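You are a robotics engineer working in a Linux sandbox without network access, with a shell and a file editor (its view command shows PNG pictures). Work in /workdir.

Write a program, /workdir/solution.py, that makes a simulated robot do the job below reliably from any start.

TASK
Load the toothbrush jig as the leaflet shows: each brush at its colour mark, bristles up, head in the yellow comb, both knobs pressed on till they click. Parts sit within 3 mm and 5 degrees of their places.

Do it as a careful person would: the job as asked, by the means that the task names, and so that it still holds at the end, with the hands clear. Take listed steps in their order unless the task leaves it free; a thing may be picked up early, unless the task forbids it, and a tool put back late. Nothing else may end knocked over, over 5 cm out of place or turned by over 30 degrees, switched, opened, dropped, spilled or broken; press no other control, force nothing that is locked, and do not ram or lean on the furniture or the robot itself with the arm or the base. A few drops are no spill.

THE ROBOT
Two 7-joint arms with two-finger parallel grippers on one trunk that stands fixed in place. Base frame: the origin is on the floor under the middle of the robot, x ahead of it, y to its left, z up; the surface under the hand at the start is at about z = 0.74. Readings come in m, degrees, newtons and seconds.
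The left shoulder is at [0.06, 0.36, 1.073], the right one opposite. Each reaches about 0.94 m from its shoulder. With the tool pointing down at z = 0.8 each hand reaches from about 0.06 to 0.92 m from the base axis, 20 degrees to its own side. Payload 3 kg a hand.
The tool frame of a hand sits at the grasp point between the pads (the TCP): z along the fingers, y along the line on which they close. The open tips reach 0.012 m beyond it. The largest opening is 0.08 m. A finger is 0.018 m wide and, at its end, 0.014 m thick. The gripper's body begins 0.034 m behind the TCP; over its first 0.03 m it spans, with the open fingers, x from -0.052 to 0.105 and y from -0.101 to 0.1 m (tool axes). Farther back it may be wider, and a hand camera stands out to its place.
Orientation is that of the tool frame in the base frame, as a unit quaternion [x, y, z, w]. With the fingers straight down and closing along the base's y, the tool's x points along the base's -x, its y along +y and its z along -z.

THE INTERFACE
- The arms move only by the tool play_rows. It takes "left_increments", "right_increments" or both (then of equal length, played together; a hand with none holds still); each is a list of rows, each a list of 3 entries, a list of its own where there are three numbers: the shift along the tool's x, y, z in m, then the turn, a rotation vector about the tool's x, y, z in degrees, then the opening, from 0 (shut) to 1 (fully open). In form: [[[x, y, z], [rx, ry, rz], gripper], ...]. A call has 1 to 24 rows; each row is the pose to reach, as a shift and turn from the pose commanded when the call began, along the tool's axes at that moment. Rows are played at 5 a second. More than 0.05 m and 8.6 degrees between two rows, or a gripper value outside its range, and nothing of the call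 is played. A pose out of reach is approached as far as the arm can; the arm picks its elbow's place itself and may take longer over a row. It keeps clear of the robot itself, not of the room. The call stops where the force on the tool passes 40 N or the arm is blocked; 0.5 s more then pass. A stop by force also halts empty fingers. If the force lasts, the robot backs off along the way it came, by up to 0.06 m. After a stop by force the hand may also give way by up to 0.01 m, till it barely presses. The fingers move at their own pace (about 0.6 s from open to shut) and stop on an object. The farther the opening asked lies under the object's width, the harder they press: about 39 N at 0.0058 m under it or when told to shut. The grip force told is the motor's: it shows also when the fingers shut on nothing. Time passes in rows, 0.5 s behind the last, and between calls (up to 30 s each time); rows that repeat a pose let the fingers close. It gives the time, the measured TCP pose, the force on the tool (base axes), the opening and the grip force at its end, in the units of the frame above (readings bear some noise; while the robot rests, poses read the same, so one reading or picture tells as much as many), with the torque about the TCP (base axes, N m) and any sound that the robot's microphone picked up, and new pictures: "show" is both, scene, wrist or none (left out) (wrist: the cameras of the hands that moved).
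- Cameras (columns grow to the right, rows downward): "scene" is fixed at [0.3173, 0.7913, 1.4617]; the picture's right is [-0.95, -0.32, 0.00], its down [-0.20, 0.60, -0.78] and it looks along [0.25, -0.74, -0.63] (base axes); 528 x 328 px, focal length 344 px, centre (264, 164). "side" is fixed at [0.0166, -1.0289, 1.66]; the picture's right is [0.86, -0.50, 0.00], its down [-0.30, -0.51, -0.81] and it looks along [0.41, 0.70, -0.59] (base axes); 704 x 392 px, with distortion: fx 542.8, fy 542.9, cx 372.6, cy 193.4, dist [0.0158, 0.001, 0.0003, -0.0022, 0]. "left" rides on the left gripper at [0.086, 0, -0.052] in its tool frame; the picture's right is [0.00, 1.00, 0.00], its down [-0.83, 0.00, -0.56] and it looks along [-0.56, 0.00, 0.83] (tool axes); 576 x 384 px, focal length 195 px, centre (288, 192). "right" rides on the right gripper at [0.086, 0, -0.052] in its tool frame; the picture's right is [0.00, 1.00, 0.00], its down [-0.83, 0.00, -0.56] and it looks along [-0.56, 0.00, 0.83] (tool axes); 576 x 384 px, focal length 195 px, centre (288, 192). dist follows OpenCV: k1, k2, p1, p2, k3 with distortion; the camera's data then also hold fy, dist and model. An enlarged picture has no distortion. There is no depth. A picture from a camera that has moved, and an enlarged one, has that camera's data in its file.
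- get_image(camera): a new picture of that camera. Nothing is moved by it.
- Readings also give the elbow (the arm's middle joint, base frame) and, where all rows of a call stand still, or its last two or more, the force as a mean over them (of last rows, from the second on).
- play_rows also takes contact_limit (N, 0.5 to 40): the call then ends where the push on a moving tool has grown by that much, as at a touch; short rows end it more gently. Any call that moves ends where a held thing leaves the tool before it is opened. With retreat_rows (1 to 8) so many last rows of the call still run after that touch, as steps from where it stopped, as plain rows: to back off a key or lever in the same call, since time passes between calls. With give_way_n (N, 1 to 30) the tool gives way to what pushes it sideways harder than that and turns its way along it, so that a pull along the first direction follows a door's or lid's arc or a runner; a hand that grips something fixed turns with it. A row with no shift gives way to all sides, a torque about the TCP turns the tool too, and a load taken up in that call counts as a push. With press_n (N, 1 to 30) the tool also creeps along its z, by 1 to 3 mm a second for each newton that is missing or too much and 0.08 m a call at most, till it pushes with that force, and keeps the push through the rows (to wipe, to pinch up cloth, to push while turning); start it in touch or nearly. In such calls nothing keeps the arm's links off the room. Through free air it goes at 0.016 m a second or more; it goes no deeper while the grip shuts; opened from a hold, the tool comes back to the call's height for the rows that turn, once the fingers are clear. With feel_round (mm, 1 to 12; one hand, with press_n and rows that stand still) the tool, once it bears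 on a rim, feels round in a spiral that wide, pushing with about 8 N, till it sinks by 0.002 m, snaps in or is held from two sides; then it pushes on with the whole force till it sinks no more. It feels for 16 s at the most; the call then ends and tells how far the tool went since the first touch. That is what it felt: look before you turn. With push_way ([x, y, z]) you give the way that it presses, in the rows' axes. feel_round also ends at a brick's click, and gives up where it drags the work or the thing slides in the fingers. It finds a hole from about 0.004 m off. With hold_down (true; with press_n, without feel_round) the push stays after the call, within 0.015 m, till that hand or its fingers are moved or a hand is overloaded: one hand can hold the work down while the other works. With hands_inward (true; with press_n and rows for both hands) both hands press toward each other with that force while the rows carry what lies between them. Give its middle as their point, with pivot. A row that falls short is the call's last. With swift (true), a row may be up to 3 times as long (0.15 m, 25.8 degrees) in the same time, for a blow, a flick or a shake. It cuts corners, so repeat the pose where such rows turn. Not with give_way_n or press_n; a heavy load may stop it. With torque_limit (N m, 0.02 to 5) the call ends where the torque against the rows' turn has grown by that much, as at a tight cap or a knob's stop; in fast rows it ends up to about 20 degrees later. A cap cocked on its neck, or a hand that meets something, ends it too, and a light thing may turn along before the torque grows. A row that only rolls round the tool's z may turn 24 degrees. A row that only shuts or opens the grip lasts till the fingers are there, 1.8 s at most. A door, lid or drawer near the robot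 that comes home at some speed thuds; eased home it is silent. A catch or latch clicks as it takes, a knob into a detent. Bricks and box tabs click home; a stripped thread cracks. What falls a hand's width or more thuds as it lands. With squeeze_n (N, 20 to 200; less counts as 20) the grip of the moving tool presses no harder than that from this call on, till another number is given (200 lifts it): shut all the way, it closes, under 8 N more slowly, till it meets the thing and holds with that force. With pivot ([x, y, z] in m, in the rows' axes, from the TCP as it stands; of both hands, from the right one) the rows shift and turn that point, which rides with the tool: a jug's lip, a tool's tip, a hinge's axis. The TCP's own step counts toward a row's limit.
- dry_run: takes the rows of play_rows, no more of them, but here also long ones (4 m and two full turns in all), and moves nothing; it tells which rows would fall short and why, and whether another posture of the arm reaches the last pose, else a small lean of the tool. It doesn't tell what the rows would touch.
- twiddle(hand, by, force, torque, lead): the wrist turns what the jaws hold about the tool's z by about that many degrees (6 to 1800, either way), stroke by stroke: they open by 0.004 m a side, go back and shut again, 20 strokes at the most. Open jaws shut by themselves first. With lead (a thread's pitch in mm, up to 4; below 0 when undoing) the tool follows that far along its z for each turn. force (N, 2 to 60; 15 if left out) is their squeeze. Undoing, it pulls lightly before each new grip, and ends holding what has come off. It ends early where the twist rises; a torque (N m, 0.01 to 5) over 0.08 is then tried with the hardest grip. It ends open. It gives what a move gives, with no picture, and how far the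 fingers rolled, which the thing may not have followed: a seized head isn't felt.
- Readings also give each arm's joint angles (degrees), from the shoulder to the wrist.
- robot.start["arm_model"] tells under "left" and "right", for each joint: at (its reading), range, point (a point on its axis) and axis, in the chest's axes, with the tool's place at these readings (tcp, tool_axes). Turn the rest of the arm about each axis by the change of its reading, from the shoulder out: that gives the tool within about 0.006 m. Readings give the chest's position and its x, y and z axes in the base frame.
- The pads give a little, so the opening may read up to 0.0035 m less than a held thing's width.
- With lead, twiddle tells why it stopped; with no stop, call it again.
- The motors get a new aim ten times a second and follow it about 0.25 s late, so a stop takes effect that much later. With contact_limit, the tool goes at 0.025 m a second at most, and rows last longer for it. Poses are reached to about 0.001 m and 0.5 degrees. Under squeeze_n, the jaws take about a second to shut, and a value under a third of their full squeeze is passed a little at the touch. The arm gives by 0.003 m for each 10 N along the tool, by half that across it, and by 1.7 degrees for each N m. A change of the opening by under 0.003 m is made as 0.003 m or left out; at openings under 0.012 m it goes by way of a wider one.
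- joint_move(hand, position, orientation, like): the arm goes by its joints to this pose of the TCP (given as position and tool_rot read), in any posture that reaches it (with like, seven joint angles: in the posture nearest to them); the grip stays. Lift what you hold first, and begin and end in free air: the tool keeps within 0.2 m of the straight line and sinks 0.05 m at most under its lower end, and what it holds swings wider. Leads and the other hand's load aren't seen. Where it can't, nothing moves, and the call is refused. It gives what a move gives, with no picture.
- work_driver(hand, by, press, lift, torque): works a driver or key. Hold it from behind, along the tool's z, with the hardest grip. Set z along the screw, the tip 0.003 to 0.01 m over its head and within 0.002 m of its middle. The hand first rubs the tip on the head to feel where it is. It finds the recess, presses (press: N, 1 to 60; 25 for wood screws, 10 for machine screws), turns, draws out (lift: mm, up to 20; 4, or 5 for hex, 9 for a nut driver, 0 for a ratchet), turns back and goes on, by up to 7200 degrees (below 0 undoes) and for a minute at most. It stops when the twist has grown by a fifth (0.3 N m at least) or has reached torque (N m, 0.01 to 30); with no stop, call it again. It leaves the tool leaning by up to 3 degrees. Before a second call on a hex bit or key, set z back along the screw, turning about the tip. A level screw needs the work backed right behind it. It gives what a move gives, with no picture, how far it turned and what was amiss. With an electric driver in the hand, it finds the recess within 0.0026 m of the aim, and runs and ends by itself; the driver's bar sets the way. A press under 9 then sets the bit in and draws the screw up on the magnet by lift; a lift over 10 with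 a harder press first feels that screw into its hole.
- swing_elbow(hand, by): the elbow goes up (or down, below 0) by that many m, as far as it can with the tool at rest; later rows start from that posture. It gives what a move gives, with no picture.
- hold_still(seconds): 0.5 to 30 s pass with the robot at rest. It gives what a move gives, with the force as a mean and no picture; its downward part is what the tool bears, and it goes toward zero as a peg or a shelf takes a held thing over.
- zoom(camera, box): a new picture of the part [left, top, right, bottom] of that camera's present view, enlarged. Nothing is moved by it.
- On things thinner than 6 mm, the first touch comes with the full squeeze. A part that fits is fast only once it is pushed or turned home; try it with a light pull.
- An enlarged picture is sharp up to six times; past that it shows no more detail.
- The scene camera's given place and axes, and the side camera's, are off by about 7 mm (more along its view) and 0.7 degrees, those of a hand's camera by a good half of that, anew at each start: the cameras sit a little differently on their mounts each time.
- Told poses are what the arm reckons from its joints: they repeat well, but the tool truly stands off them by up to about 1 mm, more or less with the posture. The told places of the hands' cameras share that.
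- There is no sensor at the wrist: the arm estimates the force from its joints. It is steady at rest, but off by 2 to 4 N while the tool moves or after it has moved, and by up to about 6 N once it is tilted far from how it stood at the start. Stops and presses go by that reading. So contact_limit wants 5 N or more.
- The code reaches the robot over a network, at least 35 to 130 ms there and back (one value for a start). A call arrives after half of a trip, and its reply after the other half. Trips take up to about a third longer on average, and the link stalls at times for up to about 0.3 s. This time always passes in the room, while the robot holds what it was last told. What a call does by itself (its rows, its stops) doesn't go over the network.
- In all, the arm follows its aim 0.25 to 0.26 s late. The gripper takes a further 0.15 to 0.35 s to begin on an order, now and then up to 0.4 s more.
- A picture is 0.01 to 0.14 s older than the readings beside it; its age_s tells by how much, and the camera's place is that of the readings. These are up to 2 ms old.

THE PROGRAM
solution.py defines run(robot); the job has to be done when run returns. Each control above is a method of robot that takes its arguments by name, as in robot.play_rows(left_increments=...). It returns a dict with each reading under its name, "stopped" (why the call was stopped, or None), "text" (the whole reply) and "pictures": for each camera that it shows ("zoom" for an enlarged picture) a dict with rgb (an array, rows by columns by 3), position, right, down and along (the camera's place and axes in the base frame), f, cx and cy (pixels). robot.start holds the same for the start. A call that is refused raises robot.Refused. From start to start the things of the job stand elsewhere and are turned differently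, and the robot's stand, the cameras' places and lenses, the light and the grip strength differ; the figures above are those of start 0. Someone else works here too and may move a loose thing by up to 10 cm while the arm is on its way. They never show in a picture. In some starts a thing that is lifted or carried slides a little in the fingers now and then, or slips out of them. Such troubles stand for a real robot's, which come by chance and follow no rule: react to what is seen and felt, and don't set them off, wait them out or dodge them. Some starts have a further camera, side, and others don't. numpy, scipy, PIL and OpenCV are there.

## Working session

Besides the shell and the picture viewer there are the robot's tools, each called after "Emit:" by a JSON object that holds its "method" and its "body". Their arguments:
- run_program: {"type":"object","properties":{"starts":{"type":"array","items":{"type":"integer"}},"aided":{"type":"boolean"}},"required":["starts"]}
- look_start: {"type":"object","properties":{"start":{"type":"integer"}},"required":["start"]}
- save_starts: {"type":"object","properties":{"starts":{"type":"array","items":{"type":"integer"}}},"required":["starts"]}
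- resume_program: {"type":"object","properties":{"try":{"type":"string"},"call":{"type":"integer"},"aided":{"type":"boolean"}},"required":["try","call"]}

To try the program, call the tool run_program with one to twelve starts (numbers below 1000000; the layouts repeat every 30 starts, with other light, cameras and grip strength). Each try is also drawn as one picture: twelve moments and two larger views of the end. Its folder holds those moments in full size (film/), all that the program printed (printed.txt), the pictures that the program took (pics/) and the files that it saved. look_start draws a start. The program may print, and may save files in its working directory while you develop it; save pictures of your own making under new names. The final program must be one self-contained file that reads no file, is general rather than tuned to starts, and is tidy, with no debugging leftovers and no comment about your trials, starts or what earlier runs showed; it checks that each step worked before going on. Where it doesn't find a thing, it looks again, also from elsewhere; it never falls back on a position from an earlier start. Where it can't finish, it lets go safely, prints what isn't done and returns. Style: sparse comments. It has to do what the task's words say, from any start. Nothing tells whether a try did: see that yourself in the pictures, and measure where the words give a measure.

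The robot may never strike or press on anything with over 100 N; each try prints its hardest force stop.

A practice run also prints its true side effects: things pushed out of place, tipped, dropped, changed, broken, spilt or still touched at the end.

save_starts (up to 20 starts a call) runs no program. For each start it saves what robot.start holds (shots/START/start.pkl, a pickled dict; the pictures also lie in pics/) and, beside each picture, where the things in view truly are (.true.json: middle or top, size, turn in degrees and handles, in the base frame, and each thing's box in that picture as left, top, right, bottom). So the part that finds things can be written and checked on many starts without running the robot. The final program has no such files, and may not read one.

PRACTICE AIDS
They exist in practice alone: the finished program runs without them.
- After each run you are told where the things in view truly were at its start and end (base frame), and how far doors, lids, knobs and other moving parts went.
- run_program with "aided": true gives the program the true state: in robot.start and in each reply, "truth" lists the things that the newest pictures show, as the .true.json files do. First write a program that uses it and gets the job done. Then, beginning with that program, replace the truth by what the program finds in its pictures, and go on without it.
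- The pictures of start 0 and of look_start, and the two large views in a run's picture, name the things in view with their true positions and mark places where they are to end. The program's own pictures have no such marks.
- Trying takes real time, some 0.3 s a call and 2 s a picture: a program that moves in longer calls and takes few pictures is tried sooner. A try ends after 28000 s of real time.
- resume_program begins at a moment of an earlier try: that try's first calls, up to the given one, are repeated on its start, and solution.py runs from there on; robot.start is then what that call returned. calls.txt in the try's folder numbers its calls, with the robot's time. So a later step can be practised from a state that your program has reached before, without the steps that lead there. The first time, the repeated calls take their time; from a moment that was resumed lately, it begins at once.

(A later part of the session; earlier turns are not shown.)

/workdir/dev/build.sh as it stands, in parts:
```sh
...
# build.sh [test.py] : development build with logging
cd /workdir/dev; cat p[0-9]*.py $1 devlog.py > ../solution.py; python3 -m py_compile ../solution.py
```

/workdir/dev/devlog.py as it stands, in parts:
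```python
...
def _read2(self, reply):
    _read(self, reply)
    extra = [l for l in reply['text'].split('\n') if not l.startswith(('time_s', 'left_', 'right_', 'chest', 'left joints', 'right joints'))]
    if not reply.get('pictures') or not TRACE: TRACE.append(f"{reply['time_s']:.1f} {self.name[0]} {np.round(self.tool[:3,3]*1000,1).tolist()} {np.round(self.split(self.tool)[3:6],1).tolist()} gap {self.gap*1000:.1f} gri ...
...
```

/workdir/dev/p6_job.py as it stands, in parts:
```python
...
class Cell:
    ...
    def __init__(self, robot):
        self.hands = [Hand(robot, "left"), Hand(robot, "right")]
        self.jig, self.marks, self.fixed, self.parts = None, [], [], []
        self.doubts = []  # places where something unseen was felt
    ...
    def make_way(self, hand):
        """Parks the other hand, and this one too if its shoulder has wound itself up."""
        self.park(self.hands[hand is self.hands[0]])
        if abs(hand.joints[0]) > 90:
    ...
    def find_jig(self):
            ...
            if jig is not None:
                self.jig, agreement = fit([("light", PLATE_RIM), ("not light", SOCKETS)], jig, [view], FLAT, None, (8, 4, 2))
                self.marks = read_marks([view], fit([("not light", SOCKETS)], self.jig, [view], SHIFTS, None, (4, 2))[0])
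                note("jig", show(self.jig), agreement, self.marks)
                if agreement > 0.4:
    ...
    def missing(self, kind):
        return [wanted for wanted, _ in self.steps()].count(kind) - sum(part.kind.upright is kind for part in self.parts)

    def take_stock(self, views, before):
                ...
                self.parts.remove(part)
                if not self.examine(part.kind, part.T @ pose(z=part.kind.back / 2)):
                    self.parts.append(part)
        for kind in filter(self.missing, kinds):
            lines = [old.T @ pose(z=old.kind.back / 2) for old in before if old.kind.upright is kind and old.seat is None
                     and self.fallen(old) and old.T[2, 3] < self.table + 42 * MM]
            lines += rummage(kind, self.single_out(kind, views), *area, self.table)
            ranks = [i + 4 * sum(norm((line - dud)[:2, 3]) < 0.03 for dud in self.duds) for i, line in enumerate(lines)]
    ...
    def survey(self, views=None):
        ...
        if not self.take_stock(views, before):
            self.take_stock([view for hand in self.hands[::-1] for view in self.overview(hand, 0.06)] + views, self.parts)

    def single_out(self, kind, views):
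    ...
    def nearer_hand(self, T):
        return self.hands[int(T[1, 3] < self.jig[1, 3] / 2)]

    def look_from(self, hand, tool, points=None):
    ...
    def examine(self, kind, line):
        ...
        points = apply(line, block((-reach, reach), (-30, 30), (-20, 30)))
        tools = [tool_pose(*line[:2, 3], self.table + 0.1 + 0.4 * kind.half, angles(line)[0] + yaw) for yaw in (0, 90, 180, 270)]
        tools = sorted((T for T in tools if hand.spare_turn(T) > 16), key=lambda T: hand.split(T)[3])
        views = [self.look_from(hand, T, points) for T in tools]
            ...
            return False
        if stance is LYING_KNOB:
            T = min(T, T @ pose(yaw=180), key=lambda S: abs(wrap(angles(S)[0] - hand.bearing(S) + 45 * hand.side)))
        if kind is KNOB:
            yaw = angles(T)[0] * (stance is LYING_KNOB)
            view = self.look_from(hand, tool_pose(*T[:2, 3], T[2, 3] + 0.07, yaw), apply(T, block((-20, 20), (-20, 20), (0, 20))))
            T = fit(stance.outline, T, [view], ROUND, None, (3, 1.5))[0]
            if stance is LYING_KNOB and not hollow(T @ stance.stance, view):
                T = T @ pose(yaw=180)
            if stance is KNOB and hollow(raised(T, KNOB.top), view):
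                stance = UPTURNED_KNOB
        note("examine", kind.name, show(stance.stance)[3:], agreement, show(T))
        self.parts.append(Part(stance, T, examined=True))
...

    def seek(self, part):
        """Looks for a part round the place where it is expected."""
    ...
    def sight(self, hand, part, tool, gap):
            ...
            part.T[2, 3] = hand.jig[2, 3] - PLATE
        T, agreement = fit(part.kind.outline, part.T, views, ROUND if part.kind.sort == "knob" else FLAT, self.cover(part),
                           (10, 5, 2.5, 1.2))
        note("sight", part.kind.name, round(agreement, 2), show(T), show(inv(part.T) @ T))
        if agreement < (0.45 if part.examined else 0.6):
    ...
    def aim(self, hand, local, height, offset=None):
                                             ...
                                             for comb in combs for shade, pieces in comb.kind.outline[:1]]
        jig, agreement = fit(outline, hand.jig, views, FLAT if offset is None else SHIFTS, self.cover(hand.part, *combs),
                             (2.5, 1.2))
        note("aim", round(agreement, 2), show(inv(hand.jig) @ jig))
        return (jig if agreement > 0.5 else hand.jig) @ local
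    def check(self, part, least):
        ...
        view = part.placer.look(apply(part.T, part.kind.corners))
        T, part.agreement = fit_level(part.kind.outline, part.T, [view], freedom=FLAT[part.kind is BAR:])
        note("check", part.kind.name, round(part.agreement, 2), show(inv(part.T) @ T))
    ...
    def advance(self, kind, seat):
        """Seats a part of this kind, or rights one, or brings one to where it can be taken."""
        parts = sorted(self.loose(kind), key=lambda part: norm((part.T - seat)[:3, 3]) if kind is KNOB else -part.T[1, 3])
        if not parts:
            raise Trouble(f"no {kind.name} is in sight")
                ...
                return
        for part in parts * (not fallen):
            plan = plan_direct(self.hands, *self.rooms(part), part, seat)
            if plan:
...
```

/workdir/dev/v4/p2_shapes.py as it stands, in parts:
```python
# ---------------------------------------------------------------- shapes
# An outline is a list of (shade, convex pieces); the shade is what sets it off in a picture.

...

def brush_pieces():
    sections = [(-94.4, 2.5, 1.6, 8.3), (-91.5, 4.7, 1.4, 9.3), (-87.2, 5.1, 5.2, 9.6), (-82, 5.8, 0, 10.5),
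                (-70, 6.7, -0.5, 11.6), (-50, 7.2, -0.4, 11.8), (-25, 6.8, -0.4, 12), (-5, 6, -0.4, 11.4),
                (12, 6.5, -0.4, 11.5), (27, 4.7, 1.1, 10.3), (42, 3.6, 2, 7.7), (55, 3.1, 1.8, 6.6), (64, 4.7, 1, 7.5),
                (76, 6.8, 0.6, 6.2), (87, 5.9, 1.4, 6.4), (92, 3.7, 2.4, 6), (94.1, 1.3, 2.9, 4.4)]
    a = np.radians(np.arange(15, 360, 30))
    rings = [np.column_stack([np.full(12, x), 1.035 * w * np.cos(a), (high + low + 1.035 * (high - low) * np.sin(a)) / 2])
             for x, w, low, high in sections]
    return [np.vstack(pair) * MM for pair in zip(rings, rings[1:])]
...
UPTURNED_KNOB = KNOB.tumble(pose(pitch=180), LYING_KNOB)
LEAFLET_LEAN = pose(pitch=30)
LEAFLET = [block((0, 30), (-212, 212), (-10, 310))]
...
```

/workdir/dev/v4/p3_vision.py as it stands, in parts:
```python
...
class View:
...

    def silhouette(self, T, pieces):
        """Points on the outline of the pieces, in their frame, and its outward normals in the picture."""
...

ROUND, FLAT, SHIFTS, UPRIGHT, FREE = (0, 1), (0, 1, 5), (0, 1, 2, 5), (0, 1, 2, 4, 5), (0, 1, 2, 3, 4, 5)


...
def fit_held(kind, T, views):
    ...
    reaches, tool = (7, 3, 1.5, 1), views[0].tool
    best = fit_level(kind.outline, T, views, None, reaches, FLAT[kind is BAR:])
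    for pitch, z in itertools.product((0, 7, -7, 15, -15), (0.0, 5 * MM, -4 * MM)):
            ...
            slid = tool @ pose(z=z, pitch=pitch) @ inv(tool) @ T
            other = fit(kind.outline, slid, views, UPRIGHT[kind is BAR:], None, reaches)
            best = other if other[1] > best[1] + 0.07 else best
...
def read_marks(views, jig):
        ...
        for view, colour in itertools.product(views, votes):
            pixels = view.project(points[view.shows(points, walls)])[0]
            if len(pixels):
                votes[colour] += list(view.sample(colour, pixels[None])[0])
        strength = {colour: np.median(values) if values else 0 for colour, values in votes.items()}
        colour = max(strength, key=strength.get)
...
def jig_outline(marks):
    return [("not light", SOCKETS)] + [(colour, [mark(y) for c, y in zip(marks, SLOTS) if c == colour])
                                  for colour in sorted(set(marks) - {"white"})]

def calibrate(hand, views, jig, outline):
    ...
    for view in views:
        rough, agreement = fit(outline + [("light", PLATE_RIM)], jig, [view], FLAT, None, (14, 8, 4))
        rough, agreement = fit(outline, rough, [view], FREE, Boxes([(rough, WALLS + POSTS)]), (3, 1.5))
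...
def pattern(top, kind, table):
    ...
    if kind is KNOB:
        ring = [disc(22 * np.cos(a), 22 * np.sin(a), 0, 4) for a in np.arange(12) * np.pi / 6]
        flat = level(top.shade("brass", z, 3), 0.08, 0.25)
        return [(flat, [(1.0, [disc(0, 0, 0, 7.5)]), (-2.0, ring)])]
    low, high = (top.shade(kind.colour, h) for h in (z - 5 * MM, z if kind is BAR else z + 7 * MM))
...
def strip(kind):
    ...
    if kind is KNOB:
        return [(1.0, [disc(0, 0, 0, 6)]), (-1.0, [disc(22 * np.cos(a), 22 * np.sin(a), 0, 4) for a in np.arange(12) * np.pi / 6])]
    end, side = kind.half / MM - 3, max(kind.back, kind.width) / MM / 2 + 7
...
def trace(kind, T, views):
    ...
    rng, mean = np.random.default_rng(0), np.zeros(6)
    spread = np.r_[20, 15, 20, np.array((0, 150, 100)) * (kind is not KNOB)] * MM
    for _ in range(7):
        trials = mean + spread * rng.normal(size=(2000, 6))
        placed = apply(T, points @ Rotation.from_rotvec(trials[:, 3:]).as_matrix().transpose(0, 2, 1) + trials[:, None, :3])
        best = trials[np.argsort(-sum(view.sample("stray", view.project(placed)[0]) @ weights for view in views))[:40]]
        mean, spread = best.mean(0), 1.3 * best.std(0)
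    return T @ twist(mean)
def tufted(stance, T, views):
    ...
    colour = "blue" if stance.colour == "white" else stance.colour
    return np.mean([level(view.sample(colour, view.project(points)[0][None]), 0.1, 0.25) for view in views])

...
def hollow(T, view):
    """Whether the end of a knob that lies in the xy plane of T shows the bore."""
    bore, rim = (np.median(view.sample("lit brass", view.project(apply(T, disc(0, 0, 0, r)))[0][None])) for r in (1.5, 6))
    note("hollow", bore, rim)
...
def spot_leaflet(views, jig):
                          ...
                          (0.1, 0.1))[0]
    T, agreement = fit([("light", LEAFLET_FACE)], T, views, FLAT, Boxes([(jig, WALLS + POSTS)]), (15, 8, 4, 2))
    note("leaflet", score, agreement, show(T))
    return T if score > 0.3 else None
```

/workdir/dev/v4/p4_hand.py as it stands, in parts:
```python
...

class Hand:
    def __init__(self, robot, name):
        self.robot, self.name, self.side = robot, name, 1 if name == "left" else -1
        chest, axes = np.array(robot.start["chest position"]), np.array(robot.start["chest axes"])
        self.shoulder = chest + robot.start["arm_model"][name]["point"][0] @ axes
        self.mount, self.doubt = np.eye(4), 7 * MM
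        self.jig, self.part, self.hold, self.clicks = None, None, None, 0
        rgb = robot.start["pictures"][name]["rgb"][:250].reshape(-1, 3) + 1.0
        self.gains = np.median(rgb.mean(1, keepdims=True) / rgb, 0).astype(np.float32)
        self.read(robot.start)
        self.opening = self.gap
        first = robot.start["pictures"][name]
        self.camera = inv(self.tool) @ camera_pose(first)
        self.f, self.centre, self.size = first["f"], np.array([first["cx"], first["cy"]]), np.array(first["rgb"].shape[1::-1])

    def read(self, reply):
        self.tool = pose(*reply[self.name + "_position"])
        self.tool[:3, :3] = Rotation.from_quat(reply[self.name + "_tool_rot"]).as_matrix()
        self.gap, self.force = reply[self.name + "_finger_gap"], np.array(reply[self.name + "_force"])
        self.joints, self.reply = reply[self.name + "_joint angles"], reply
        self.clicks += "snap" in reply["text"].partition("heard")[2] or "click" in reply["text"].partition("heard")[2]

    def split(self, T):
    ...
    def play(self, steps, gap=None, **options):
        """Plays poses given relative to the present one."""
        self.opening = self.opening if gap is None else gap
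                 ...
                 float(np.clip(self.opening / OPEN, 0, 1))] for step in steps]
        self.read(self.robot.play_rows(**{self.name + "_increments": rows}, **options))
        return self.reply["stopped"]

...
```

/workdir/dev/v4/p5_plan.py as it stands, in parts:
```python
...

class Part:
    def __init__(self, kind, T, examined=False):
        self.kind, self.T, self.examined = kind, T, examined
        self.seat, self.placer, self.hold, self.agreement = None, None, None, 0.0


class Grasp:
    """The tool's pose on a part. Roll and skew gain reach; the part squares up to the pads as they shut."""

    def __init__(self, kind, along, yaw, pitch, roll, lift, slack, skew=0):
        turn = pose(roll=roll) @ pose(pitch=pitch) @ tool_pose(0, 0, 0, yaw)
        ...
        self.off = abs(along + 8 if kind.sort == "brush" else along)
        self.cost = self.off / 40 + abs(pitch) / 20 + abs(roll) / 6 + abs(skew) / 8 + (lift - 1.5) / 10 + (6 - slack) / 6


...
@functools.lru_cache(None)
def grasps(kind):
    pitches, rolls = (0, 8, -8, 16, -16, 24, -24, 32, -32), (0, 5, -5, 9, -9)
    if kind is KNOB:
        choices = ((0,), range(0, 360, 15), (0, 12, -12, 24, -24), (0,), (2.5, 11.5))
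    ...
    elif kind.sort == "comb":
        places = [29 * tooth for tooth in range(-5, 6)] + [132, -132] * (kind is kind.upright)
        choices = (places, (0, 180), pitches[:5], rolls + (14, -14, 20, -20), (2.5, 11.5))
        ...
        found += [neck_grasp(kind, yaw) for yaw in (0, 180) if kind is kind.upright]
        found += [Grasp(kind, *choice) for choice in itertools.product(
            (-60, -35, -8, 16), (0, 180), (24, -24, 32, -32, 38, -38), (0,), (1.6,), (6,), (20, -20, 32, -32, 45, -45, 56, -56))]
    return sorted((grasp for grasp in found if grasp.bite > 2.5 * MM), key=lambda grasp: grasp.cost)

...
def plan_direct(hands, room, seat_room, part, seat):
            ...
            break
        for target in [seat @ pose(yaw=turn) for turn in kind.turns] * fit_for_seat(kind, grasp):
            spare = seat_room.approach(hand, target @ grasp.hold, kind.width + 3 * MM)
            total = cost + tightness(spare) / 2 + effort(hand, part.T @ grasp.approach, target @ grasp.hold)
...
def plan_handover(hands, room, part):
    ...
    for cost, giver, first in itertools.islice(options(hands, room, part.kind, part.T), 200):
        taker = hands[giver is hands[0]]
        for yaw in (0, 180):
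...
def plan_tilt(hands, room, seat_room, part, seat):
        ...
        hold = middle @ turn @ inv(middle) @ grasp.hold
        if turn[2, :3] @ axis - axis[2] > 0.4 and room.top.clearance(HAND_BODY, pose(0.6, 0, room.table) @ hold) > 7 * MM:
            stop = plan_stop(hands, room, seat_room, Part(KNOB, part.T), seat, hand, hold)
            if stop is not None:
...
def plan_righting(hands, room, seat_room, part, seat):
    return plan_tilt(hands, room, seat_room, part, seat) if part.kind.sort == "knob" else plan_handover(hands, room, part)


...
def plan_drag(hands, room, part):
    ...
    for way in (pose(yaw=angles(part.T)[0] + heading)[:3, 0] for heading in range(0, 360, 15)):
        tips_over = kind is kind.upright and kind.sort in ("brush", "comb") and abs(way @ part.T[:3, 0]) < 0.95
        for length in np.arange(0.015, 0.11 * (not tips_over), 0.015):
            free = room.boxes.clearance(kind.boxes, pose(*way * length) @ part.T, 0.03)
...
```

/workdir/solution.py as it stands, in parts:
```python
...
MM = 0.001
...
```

```bash
cd /workdir/dev; python3 - <<'E'
from ed import sub
S,V,H,P,J='p2_shapes.py','p3_vision.py','p4_hand.py','p5_plan.py','p6_job.py'
sub(S,'''    a = np.radians(np.arange(15, 360, 30))
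    rings = [np.column_stack([np.full(12, x), 1.035 * w * np.cos(a), (high + low + 1.035 * (high - low) * np.sin(a)) / 2])
             for x, w, low, high in sections]''','''    cos, sin = (1.035 * f(np.radians(np.arange(15, 360, 30))) for f in (np.cos, np.sin))
    rings = [np.column_stack([np.full(12, x), half * cos, (high + low + (high - low) * sin) / 2])
             for x, half, low, high in sections]''')
sub(S,'''def brush_pieces():
''','''def brush_pieces():
    """The brush from tail to head; a section is its place, half width, bottom and top."""
''')
sub(S,'''# An outline is a list''','''# Sizes are given in mm, as are the places on the jig.
# An outline is a list''')
sub(S,'''LEAFLET_LEAN = pose''','''ROUND_KNOB = [disc(22 * np.cos(a), 22 * np.sin(a), 0, 4) for a in np.arange(12) * np.pi / 6]
LEAFLET_LEAN = pose'''.replace('ROUND_KNOB','AROUND_KNOB'))
sub(V,'''        ring = [disc(22 * np.cos(a), 22 * np.sin(a), 0, 4) for a in np.arange(12) * np.pi / 6]
''','')
sub(V,'''(-2.0, ring)''','''(-2.0, AROUND_KNOB)''')
sub(V,'''(-1.0, [disc(22 * np.cos(a), 22 * np.sin(a), 0, 4) for a in np.arange(12) * np.pi / 6])]''','''(-1.0, AROUND_KNOB)]''')
sub(V,'''    spread = np.r_[20, 15, 20, np.array((0, 150, 100)) * (kind is not KNOB)] * MM
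''','''    spread = np.array((20, 15, 20, 0, 0, 0) if kind is KNOB else (20, 15, 20, 0, 150, 100)) * MM
''')
sub(V,'''        placed = apply(T, points @ Rotation.from_rotvec(trials[:, 3:]).as_matrix().transpose(0, 2, 1) + trials[:, None, :3])
        best = trials[np.argsort(-sum(view.sample("stray", view.project(placed)[0]) @ weights for view in views))[:40]]
''','''        turns = Rotation.from_rotvec(trials[:, 3:]).as_matrix()
        placed = apply(T, points @ turns.transpose(0, 2, 1) + trials[:, None, :3])
        scores = sum(view.sample("stray", view.project(placed)[0]) @ weights for view in views)
        best = trials[np.argsort(-scores)[:40]]
''')
sub(V,'''    def silhouette(self, T, pieces):''','''    def shade_at(self, name, points):
        return self.sample(name, self.project(points)[0][None])[0]

    def silhouette(self, T, pieces):''')
sub(V,'''np.median(view.sample("lit brass", view.project(apply(T, disc(0, 0, 0, r)))[0][None]))''','''np.median(view.shade_at("lit brass", apply(T, disc(0, 0, 0, r))))''')
sub(V,'''level(view.sample(colour, view.project(points)[0][None]), 0.1, 0.25)''','''level(view.shade_at(colour, points), 0.1, 0.25)''')
sub(V,'''            pixels = view.project(points[view.shows(points, walls)])[0]
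            if len(pixels):
                votes[colour] += list(view.sample(colour, pixels[None])[0])
''','''            seen = points[view.shows(points, walls)]
            if len(seen):
                votes[colour] += list(view.shade_at(colour, seen))
''')
sub(V,'''ROUND, FLAT, SHIFTS, UPRIGHT, FREE = (0, 1), (0, 1, 5), (0, 1, 2, 5), (0, 1, 2, 4, 5), (0, 1, 2, 3, 4, 5)
''','''# What a fit may change: the shifts along x, y, z (0 to 2) and the turns about them (3 to 5).
ROUND, FLAT, SHIFTS, UPRIGHT, FREE = (0, 1), (0, 1, 5), (0, 1, 2, 5), (0, 1, 2, 4, 5), (0, 1, 2, 3, 4, 5)


def measurable(kind, freedom):
    """From over its middle the ends of the bar are out of sight."""
    return freedom[1:] if kind is BAR else freedom
''')
sub(V,'FLAT[kind is BAR:]','measurable(kind, FLAT)')
sub(V,'UPRIGHT[kind is BAR:]','measurable(kind, UPRIGHT)')
sub(V,'''    return [("not light", SOCKETS)] + [(colour, [mark(y) for c, y in zip(marks, SLOTS) if c == colour])
                                  for colour in sorted(set(marks) - {"white"})]''','''    return [("not light", SOCKETS)] + [(colour, [mark(y) for c, y in zip(marks, SLOTS) if c == colour])
                                       for colour in sorted(set(marks) - {"white"})]''')
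sub(V,'''        rough, agreement = fit(outline + [("light", PLATE_RIM)], jig, [view], FLAT, None, (14, 8, 4))''','''        rough, _ = fit(outline + [("light", PLATE_RIM)], jig, [view], FLAT, None, (14, 8, 4))''')
sub(V,'''    T, agreement = fit([("light", LEAFLET_FACE)], T, views, FLAT, Boxes([(jig, WALLS + POSTS)]), (15, 8, 4, 2))
    note("leaflet", score, agreement, show(T))''','''    T, _ = fit([("light", LEAFLET_FACE)], T, views, FLAT, Boxes([(jig, WALLS + POSTS)]), (15, 8, 4, 2))
    note("leaflet", score, show(T))''')

sub(H,'''        rgb = robot.start["pictures"][name]["rgb"][:250].reshape(-1, 3) + 1.0
        self.gains = np.median(rgb.mean(1, keepdims=True) / rgb, 0).astype(np.float32)
        self.read(robot.start)
        self.opening = self.gap
        first = robot.start["pictures"][name]
        self.camera = inv(self.tool) @ camera_pose(first)
        self.f, self.centre, self.size = first["f"], np.array([first["cx"], first["cy"]]), np.array(first["rgb"].shape[1::-1])
''','''        self.read(robot.start)
        self.opening = self.gap
        first = robot.start["pictures"][name]
        self.camera = inv(self.tool) @ camera_pose(first)
        self.f, self.centre = first["f"], np.array([first["cx"], first["cy"]])
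        self.size = np.array(first["rgb"].shape[1::-1])
        rgb = first["rgb"][:250].reshape(-1, 3) + 1.0
        self.gains = np.median(rgb.mean(1, keepdims=True) / rgb, 0).astype(np.float32)
''')
sub(H,'''class Hand:
''','''class Hand:
    """An arm with its gripper and camera. While it holds a part, hold is the tool's pose in the part's frame."""

''')
sub(H,'''        self.jig, self.part, self.hold, self.clicks = None, None, None, 0
''','''        self.other, self.jig, self.part, self.hold, self.clicks = None, None, None, None, 0
''')
sub(H,'''        self.gap, self.force = reply[self.name + "_finger_gap"], np.array(reply[self.name + "_force"])
        self.joints, self.reply = reply[self.name + "_joint angles"], reply
        self.clicks += "snap" in reply["text"].partition("heard")[2] or "click" in reply["text"].partition("heard")[2]
''','''        self.gap, self.joints = reply[self.name + "_finger_gap"], reply[self.name + "_joint angles"]
        heard = reply["text"].partition("heard")[2]
        self.clicks += "snap" in heard or "click" in heard
''')
sub(H,'''        self.read(self.robot.play_rows(**{self.name + "_increments": rows}, **options))
        return self.reply["stopped"]''','''        reply = self.robot.play_rows(**{self.name + "_increments": rows}, **options)
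        self.read(reply)
        return reply["stopped"]''')
sub(H,'''"""Plays poses given relative to the present one."""''','''"""Plays poses given relative to the present one; gives why it was stopped, if it was."""''')

sub(P,'''        self.cost = self.off / 40 + abs(pitch) / 20 + abs(roll) / 6 + abs(skew) / 8 + (lift - 1.5) / 10 + (6 - slack) / 6
''','''        self.cost = (self.off / 40 + abs(pitch) / 20 + abs(roll) / 6 + abs(skew) / 8
                     + (lift - 1.5) / 10 + (6 - slack) / 6)
''')
sub(P,'''        found += [Grasp(kind, *choice) for choice in itertools.product(
            (-60, -35, -8, 16), (0, 180), (24, -24, 32, -32, 38, -38), (0,), (1.6,), (6,), (20, -20, 32, -32, 45, -45, 56, -56))]
''','''        found += [Grasp(kind, along, yaw, pitch, 0, 1.6, 6, skew) for along, yaw, pitch, skew in itertools.product(
            (-60, -35, -8, 16), (0, 180), (24, -24, 32, -32, 38, -38), (20, -20, 32, -32, 45, -45, 56, -56))]
''')
sub(P,'''def grasps(kind):
''','''def grasps(kind):
    """All grasps on a kind, plain ones first. The choices are for along, yaw, pitch, roll and lift."""
''')
sub(P,'''[29 * tooth for tooth in range(-5, 6)] + [132, -132] * (kind is kind.upright)''','''[29 * tooth for tooth in range(-5, 6)] + ([132, -132] if kind is kind.upright else [])''')
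sub(P,'''        for target in [seat @ pose(yaw=turn) for turn in kind.turns] * fit_for_seat(kind, grasp):
''','''        if not fit_for_seat(kind, grasp):
            continue
        for target in (seat @ pose(yaw=turn) for turn in kind.turns):
''')
sub(P,'''taker = hands[giver is hands[0]]''','''taker = giver.other''')
sub(P,'''        if turn[2, :3] @ axis - axis[2] > 0.4 and room.top.clearance(HAND_BODY, pose(0.6, 0, room.table) @ hold) > 7 * MM:
''','''        rights = turn[2, :3] @ axis - axis[2] > 0.4
        if rights and room.top.clearance(HAND_BODY, pose(0.6, 0, room.table) @ hold) > 7 * MM:
''')
sub(P,'''    return plan_tilt(hands, room, seat_room, part, seat) if part.kind.sort == "knob" else plan_handover(hands, room, part)
''','''    if part.kind.sort == "knob":
        return plan_tilt(hands, room, seat_room, part, seat)
    return plan_handover(hands, room, part)
''')
sub(P,'''        tips_over = kind is kind.upright and kind.sort in ("brush", "comb") and abs(way @ part.T[:3, 0]) < 0.95
        for length in np.arange(0.015, 0.11 * (not tips_over), 0.015):
''','''        if kind is kind.upright and kind.sort in ("brush", "comb") and abs(way @ part.T[:3, 0]) < 0.95:
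            continue  # it would tip over
        for length in np.arange(0.015, 0.11, 0.015):
''')
sub(P,'''class Part:
''','''class Part:
    """A part at the pose T. Once seated, it keeps its seat on the jig and how it was put there."""

''')

sub(J,'''        self.hands = [Hand(robot, "left"), Hand(robot, "right")]
''','''        self.hands = left, right = Hand(robot, "left"), Hand(robot, "right")
        left.other, right.other = right, left
''')
sub(J,'''self.park(self.hands[hand is self.hands[0]])''','''self.park(hand.other)''')
sub(J,'''                self.jig, agreement = fit([("light", PLATE_RIM), ("not light", SOCKETS)], jig, [view], FLAT, None, (8, 4, 2))
                self.marks = read_marks([view], fit([("not light", SOCKETS)], self.jig, [view], SHIFTS, None, (4, 2))[0])
''','''                sockets = [("not light", SOCKETS)]
                self.jig, agreement = fit([("light", PLATE_RIM)] + sockets, jig, [view], FLAT, None, (8, 4, 2))
                self.marks = read_marks([view], fit(sockets, self.jig, [view], SHIFTS, None, (4, 2))[0])
''')
sub(J,'''        return [wanted for wanted, _ in self.steps()].count(kind) - sum(part.kind.upright is kind for part in self.parts)
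''','''        return sum(wanted is kind for wanted, _ in self.steps()) - sum(part.kind.upright is kind for part in self.parts)
''')
sub(J,'''            lines = [old.T @ pose(z=old.kind.back / 2) for old in before if old.kind.upright is kind and old.seat is None
                     and self.fallen(old) and old.T[2, 3] < self.table + 42 * MM]
''','''            lines = [old.line for old in before if old.kind.upright is kind and old.seat is None
                     and self.fallen(old) and old.T[2, 3] < self.table + 42 * MM]
''')
sub(J,'''self.examine(part.kind, part.T @ pose(z=part.kind.back / 2))''','''self.examine(part.kind, part.line)''')
sub(P,'''        self.seat, self.placer, self.hold, self.agreement = None, None, None, 0.0
''','''        self.seat, self.placer, self.hold, self.agreement = None, None, None, 0.0

    @property
    def line(self):
        """The pose of its middle line."""
        return self.T @ pose(z=self.kind.back / 2)
''')
sub(J,'''            self.take_stock([view for hand in self.hands[::-1] for view in self.overview(hand, 0.06)] + views, self.parts)
''','''            more = [view for hand in self.hands[::-1] for view in self.overview(hand, 0.06)]
            self.take_stock(more + views, self.parts)
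''')
sub(J,'''        return self.hands[int(T[1, 3] < self.jig[1, 3] / 2)]
''','''        left, right = self.hands
        return right if T[1, 3] < self.jig[1, 3] / 2 else left
''')
sub(J,'''        tools = [tool_pose(*line[:2, 3], self.table + 0.1 + 0.4 * kind.half, angles(line)[0] + yaw) for yaw in (0, 90, 180, 270)]
''','''        height = self.table + 0.1 + 0.4 * kind.half
        tools = [tool_pose(*line[:2, 3], height, angles(line)[0] + yaw) for yaw in (0, 90, 180, 270)]
''')
sub(J,'''        if stance is LYING_KNOB:
            T = min(T, T @ pose(yaw=180), key=lambda S: abs(wrap(angles(S)[0] - hand.bearing(S) + 45 * hand.side)))
        if kind is KNOB:
            yaw = angles(T)[0] * (stance is LYING_KNOB)
            view = self.look_from(hand, tool_pose(*T[:2, 3], T[2, 3] + 0.07, yaw), apply(T, block((-20, 20), (-20, 20), (0, 20))))
            T = fit(stance.outline, T, [view], ROUND, None, (3, 1.5))[0]
            if stance is LYING_KNOB and not hollow(T @ stance.stance, view):
                T = T @ pose(yaw=180)
            if stance is KNOB and hollow(raised(T, KNOB.top), view):
                stance = UPTURNED_KNOB
''','''        if kind is KNOB:
            stance, T = self.find_bore(hand, stance, T)
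''')
sub(J,'''    def seek(self, part):''','''    def find_bore(self, hand, stance, T):
        """Looks at one end of a knob from close by; gives the way in which it lies, and its pose."""
        yaw = 0
        if stance is LYING_KNOB:
            T = min(T, T @ pose(yaw=180), key=lambda S: abs(wrap(angles(S)[0] - hand.bearing(S) + 45 * hand.side)))
            yaw = angles(T)[0]
        points = apply(T, block((-20, 20), (-20, 20), (0, 20)))
        view = self.look_from(hand, tool_pose(*T[:2, 3], T[2, 3] + 0.07, yaw), points)
        T, _ = fit(stance.outline, T, [view], ROUND, None, (3, 1.5))
        if stance is LYING_KNOB and not hollow(T @ stance.stance, view):
            return stance, T @ pose(yaw=180)
        if stance is KNOB and hollow(raised(T, KNOB.top), view):
            return UPTURNED_KNOB, T
        return stance, T

    def seek(self, part):''')
sub(J,'''        T, agreement = fit(part.kind.outline, part.T, views, ROUND if part.kind.sort == "knob" else FLAT, self.cover(part),
                           (10, 5, 2.5, 1.2))
''','''        freedom = ROUND if part.kind.sort == "knob" else FLAT
        T, agreement = fit(part.kind.outline, part.T, views, freedom, self.cover(part), (10, 5, 2.5, 1.2))
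''')
sub(J,'''        jig, agreement = fit(outline, hand.jig, views, FLAT if offset is None else SHIFTS, self.cover(hand.part, *combs),
                             (2.5, 1.2))
''','''        freedom = FLAT if offset is None else SHIFTS
        jig, agreement = fit(outline, hand.jig, views, freedom, self.cover(hand.part, *combs), (2.5, 1.2))
''')
sub(J,'''freedom=FLAT[part.kind is BAR:])''','''freedom=measurable(part.kind, FLAT))''')
sub(J,'''        parts = sorted(self.loose(kind), key=lambda part: norm((part.T - seat)[:3, 3]) if kind is KNOB else -part.T[1, 3])
        if not parts:''','''        parts = self.loose(kind)
        parts.sort(key=lambda part: norm((part.T - seat)[:3, 3]) if kind is KNOB else -part.T[1, 3])
        if not parts:''')
sub(J,'''        for part in parts * (not fallen):
''','''        for part in [] if fallen else parts:
''')
sub('devlog.py','''    _read(self, reply)
''','''    _read(self, reply); self.reply = reply; self.force = np.array(reply[self.name + "_force"])
''')
E
python3 final.py; sed -n '/^HOVER/,$p' ../solution.py | sed -n '1,60p;470,600p'
```

```text
never read: ['_', '__init__', 'run']
1711 lines; long: []
[]
HOVER = 55 * MM
TABLE_GUESS = 0.74


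def in_place(seat, T):
    off = inv(seat) @ T
    return (np.abs(off[:3, 3]) < np.array((2.1, 2.1, 3.5)) * MM).all() and (np.abs(angles(off)) < 2).all()


class Cell:
    """The two hands and what they know of the table."""

    def __init__(self, robot):
        self.hands = left, right = Hand(robot, "left"), Hand(robot, "right")
        left.other, right.other = right, left
        self.jig, self.marks, self.fixed, self.parts = None, [], [], []
        self.doubts = []  # places where something unseen was felt
        self.duds = []  # places that were examined in vain

    @property
    def table(self):
        return self.jig[2, 3] - PLATE

    def seated(self, *sorts):
        return [part for part in self.parts if part.seat is not None and part.kind.sort in sorts]

    def loose(self, kind):
        return [part for part in self.parts if part.seat is None and part.kind.upright is kind]

    def propped(self, part):
        level_on_table = abs(part.T[2, 3] - self.table) < 2 * MM and abs(angles(part.T)[1]) < 1
        return not (level_on_table and part.kind in part.kind.upright.stances)

    def fallen(self, part):
        return part.kind is not part.kind.upright or self.propped(part)

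    def things(self, *without):
        return [(part.T, part.kind.solid) for part in self.parts if part not in without]

    def room(self, *without):
        brushes = [part for part in self.seated("brush") if part not in without]
        return Room(self.table, self.fixed + self.doubts + self.things(*without, *brushes)
                    + [(part.T, SEATED_BRUSH) for part in brushes])

    def rooms(self, part):
        """What is in the way of taking a part, and of seating it: the fingers fit between the brushes."""
        return self.room(part), self.room(part, *self.seated("brush"))

    def cover(self, *without):
        return Boxes([(self.jig, WALLS + POSTS)] + self.things(*without))

    # Moving about

    def park(self, hand):
        goal = tool_pose(0.62, 0.61 * hand.side, hand.shoulder[2] - 0.12)
        if norm((hand.tool - goal)[:3, 3]) > 0.02:
            rise = hand.within_reach(raised(hand.tool, np.clip(goal[2, 3] - 0.05 - hand.tool[2, 3], 0, 0.12)))
            self.carry(hand, rise, goal)
            hand.unwind()

            local = part.seat
            self.travel(part.placer, raised(part.T @ part.hold, HOVER), 0.045)
            if not self.check(part, np.clip(0.66, part.agreement - 0.2, part.agreement - 0.1)):
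                self.take_back(part)
                self.fit_in(part.placer, part, local)

    def advance(self, kind, seat):
        """Seats a part of this kind, or rights one, or brings one to where it can be taken."""
        parts = self.loose(kind)
        parts.sort(key=lambda part: norm((part.T - seat)[:3, 3]) if kind is KNOB else -part.T[1, 3])
        if not parts:
            raise Trouble(f"no {kind.name} is in sight")
        fallen = [part for part in parts if self.fallen(part)]
        for part in fallen:
            plan = not self.propped(part) and plan_righting(self.hands, *self.rooms(part), part, seat)
            if plan:
                (self.tilt if kind is KNOB else self.hand_over)(part, *plan)
                return
        for part in [] if fallen else parts:
            plan = plan_direct(self.hands, *self.rooms(part), part, seat)
            if plan:
                _, hand, grasp, target = plan
                self.pick(hand, part, grasp)
                self.fit_in(hand, part, inv(self.jig) @ target)
                return
        for part in fallen or parts:
            plan = plan_relay(self.hands, *self.rooms(part), part, seat)
            if plan:
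                hand, grasp, stop = plan
                self.pick(hand, part, grasp)
                self.put_down(hand, stop)
                if fallen or grasp.skew:
                    self.seek(part)
                return
        for part in fallen or parts:
            plan = plan_drag(self.hands, self.room(part), part)
            if plan:
                hand, tool, shift = plan
                self.drag(hand, part, tool, shift)
                return
        raise Trouble(f"no {kind.name} is within reach")

    def free(self, hand):
        """Lays down what a hand holds, or takes the empty hand off the work."""
        if hand.part:
            hand.move(raised(hand.tool, 0.04), stride=0.015)
            hand.check_grip()
            self.lay_aside(hand)
        elif hand.tool[2, 3] < TABLE_GUESS + 0.1:
            hand.grip(hand.gap + 4 * MM)
            hand.move(raised(hand.tool, HOVER), stride=0.015)

    def clear(self):
        for hand in sorted(self.hands, key=lambda hand: hand.part is not None):
            self.free(hand)

    def steps(self):
        yield from ((COMBS[colour], pose(COMB_X[colour] * MM, yaw=90)) for colour in COMBS)
        yield from ((BRUSHES[colour], pose(0, y * MM, COMB_FLOOR * MM)) for colour, y in zip(self.marks, SLOTS))
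        yield BAR, pose(POST_X * MM, 0, SHOULDER * MM, 90)
        yield from ((KNOB, pose(POST_X * MM, y * MM, SHOULDER * MM + BAR.top)) for y in (POST_Y, -POST_Y))

    def open_steps(self):
        seats = [part.seat[:3, 3] for part in self.parts if part.seat is not None]
        return [(kind, local) for kind, local in self.steps() if all(norm(seat - local[:3, 3]) > MM for seat in seats)]

    def work(self):
        troubles, surveyed, inspected, tries = 0, 0, None, collections.Counter()
        while steps := self.open_steps():
            tries[len(steps)] += 1 + (surveyed < troubles)
            if tries[len(steps)] > 24:
                raise Lost(f"the {steps[0][0].name} could not be seated")
            try:
                if surveyed < troubles:
                    self.clear()
                    self.survey()
                    surveyed = troubles
                fallen = [(kind, local) for kind, local in steps if any(map(self.fallen, self.loose(kind)))]
                kind, local = (fallen or steps)[0]
                if not fallen and kind is not KNOB and inspected != (troubles, kind is BAR):
                    self.inspect()
                    inspected = troubles, kind is BAR
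                self.advance(kind, self.jig @ local)
            except Trouble as trouble:
                print(f"Looking again: {trouble}.")
                troubles += 1

    def leave(self):
        """Sets down whatever a hand still holds and parks both."""
        for hand in self.hands:
            with contextlib.suppress(Trouble, Lost, hand.robot.Refused):
                self.free(hand)
            with contextlib.suppress(Trouble, hand.robot.Refused):
                if hand.part:
                    hand.touch(raised(hand.tool, self.table - hand.tool[2, 3]))
                    self.release(hand, hand.tool @ inv(hand.hold))
                self.park(hand)


def run(robot):
    cell = Cell(robot)
    try:
        cell.prepare()
        cell.work()
        print("The jig is loaded.")
    except Exception as reason:
        left = ", ".join(kind.name for kind, _ in cell.open_steps()) if cell.parts else "all parts"
        print(f"Giving up: {reason}. Not loaded: {left}.")
    cell.leave()
```

```bash
cd /workdir/dev; ./build.sh t_fail.py; python3 -c "import ast;ast.parse(open('../solution.py').read())"
```

```text
(no output)
```

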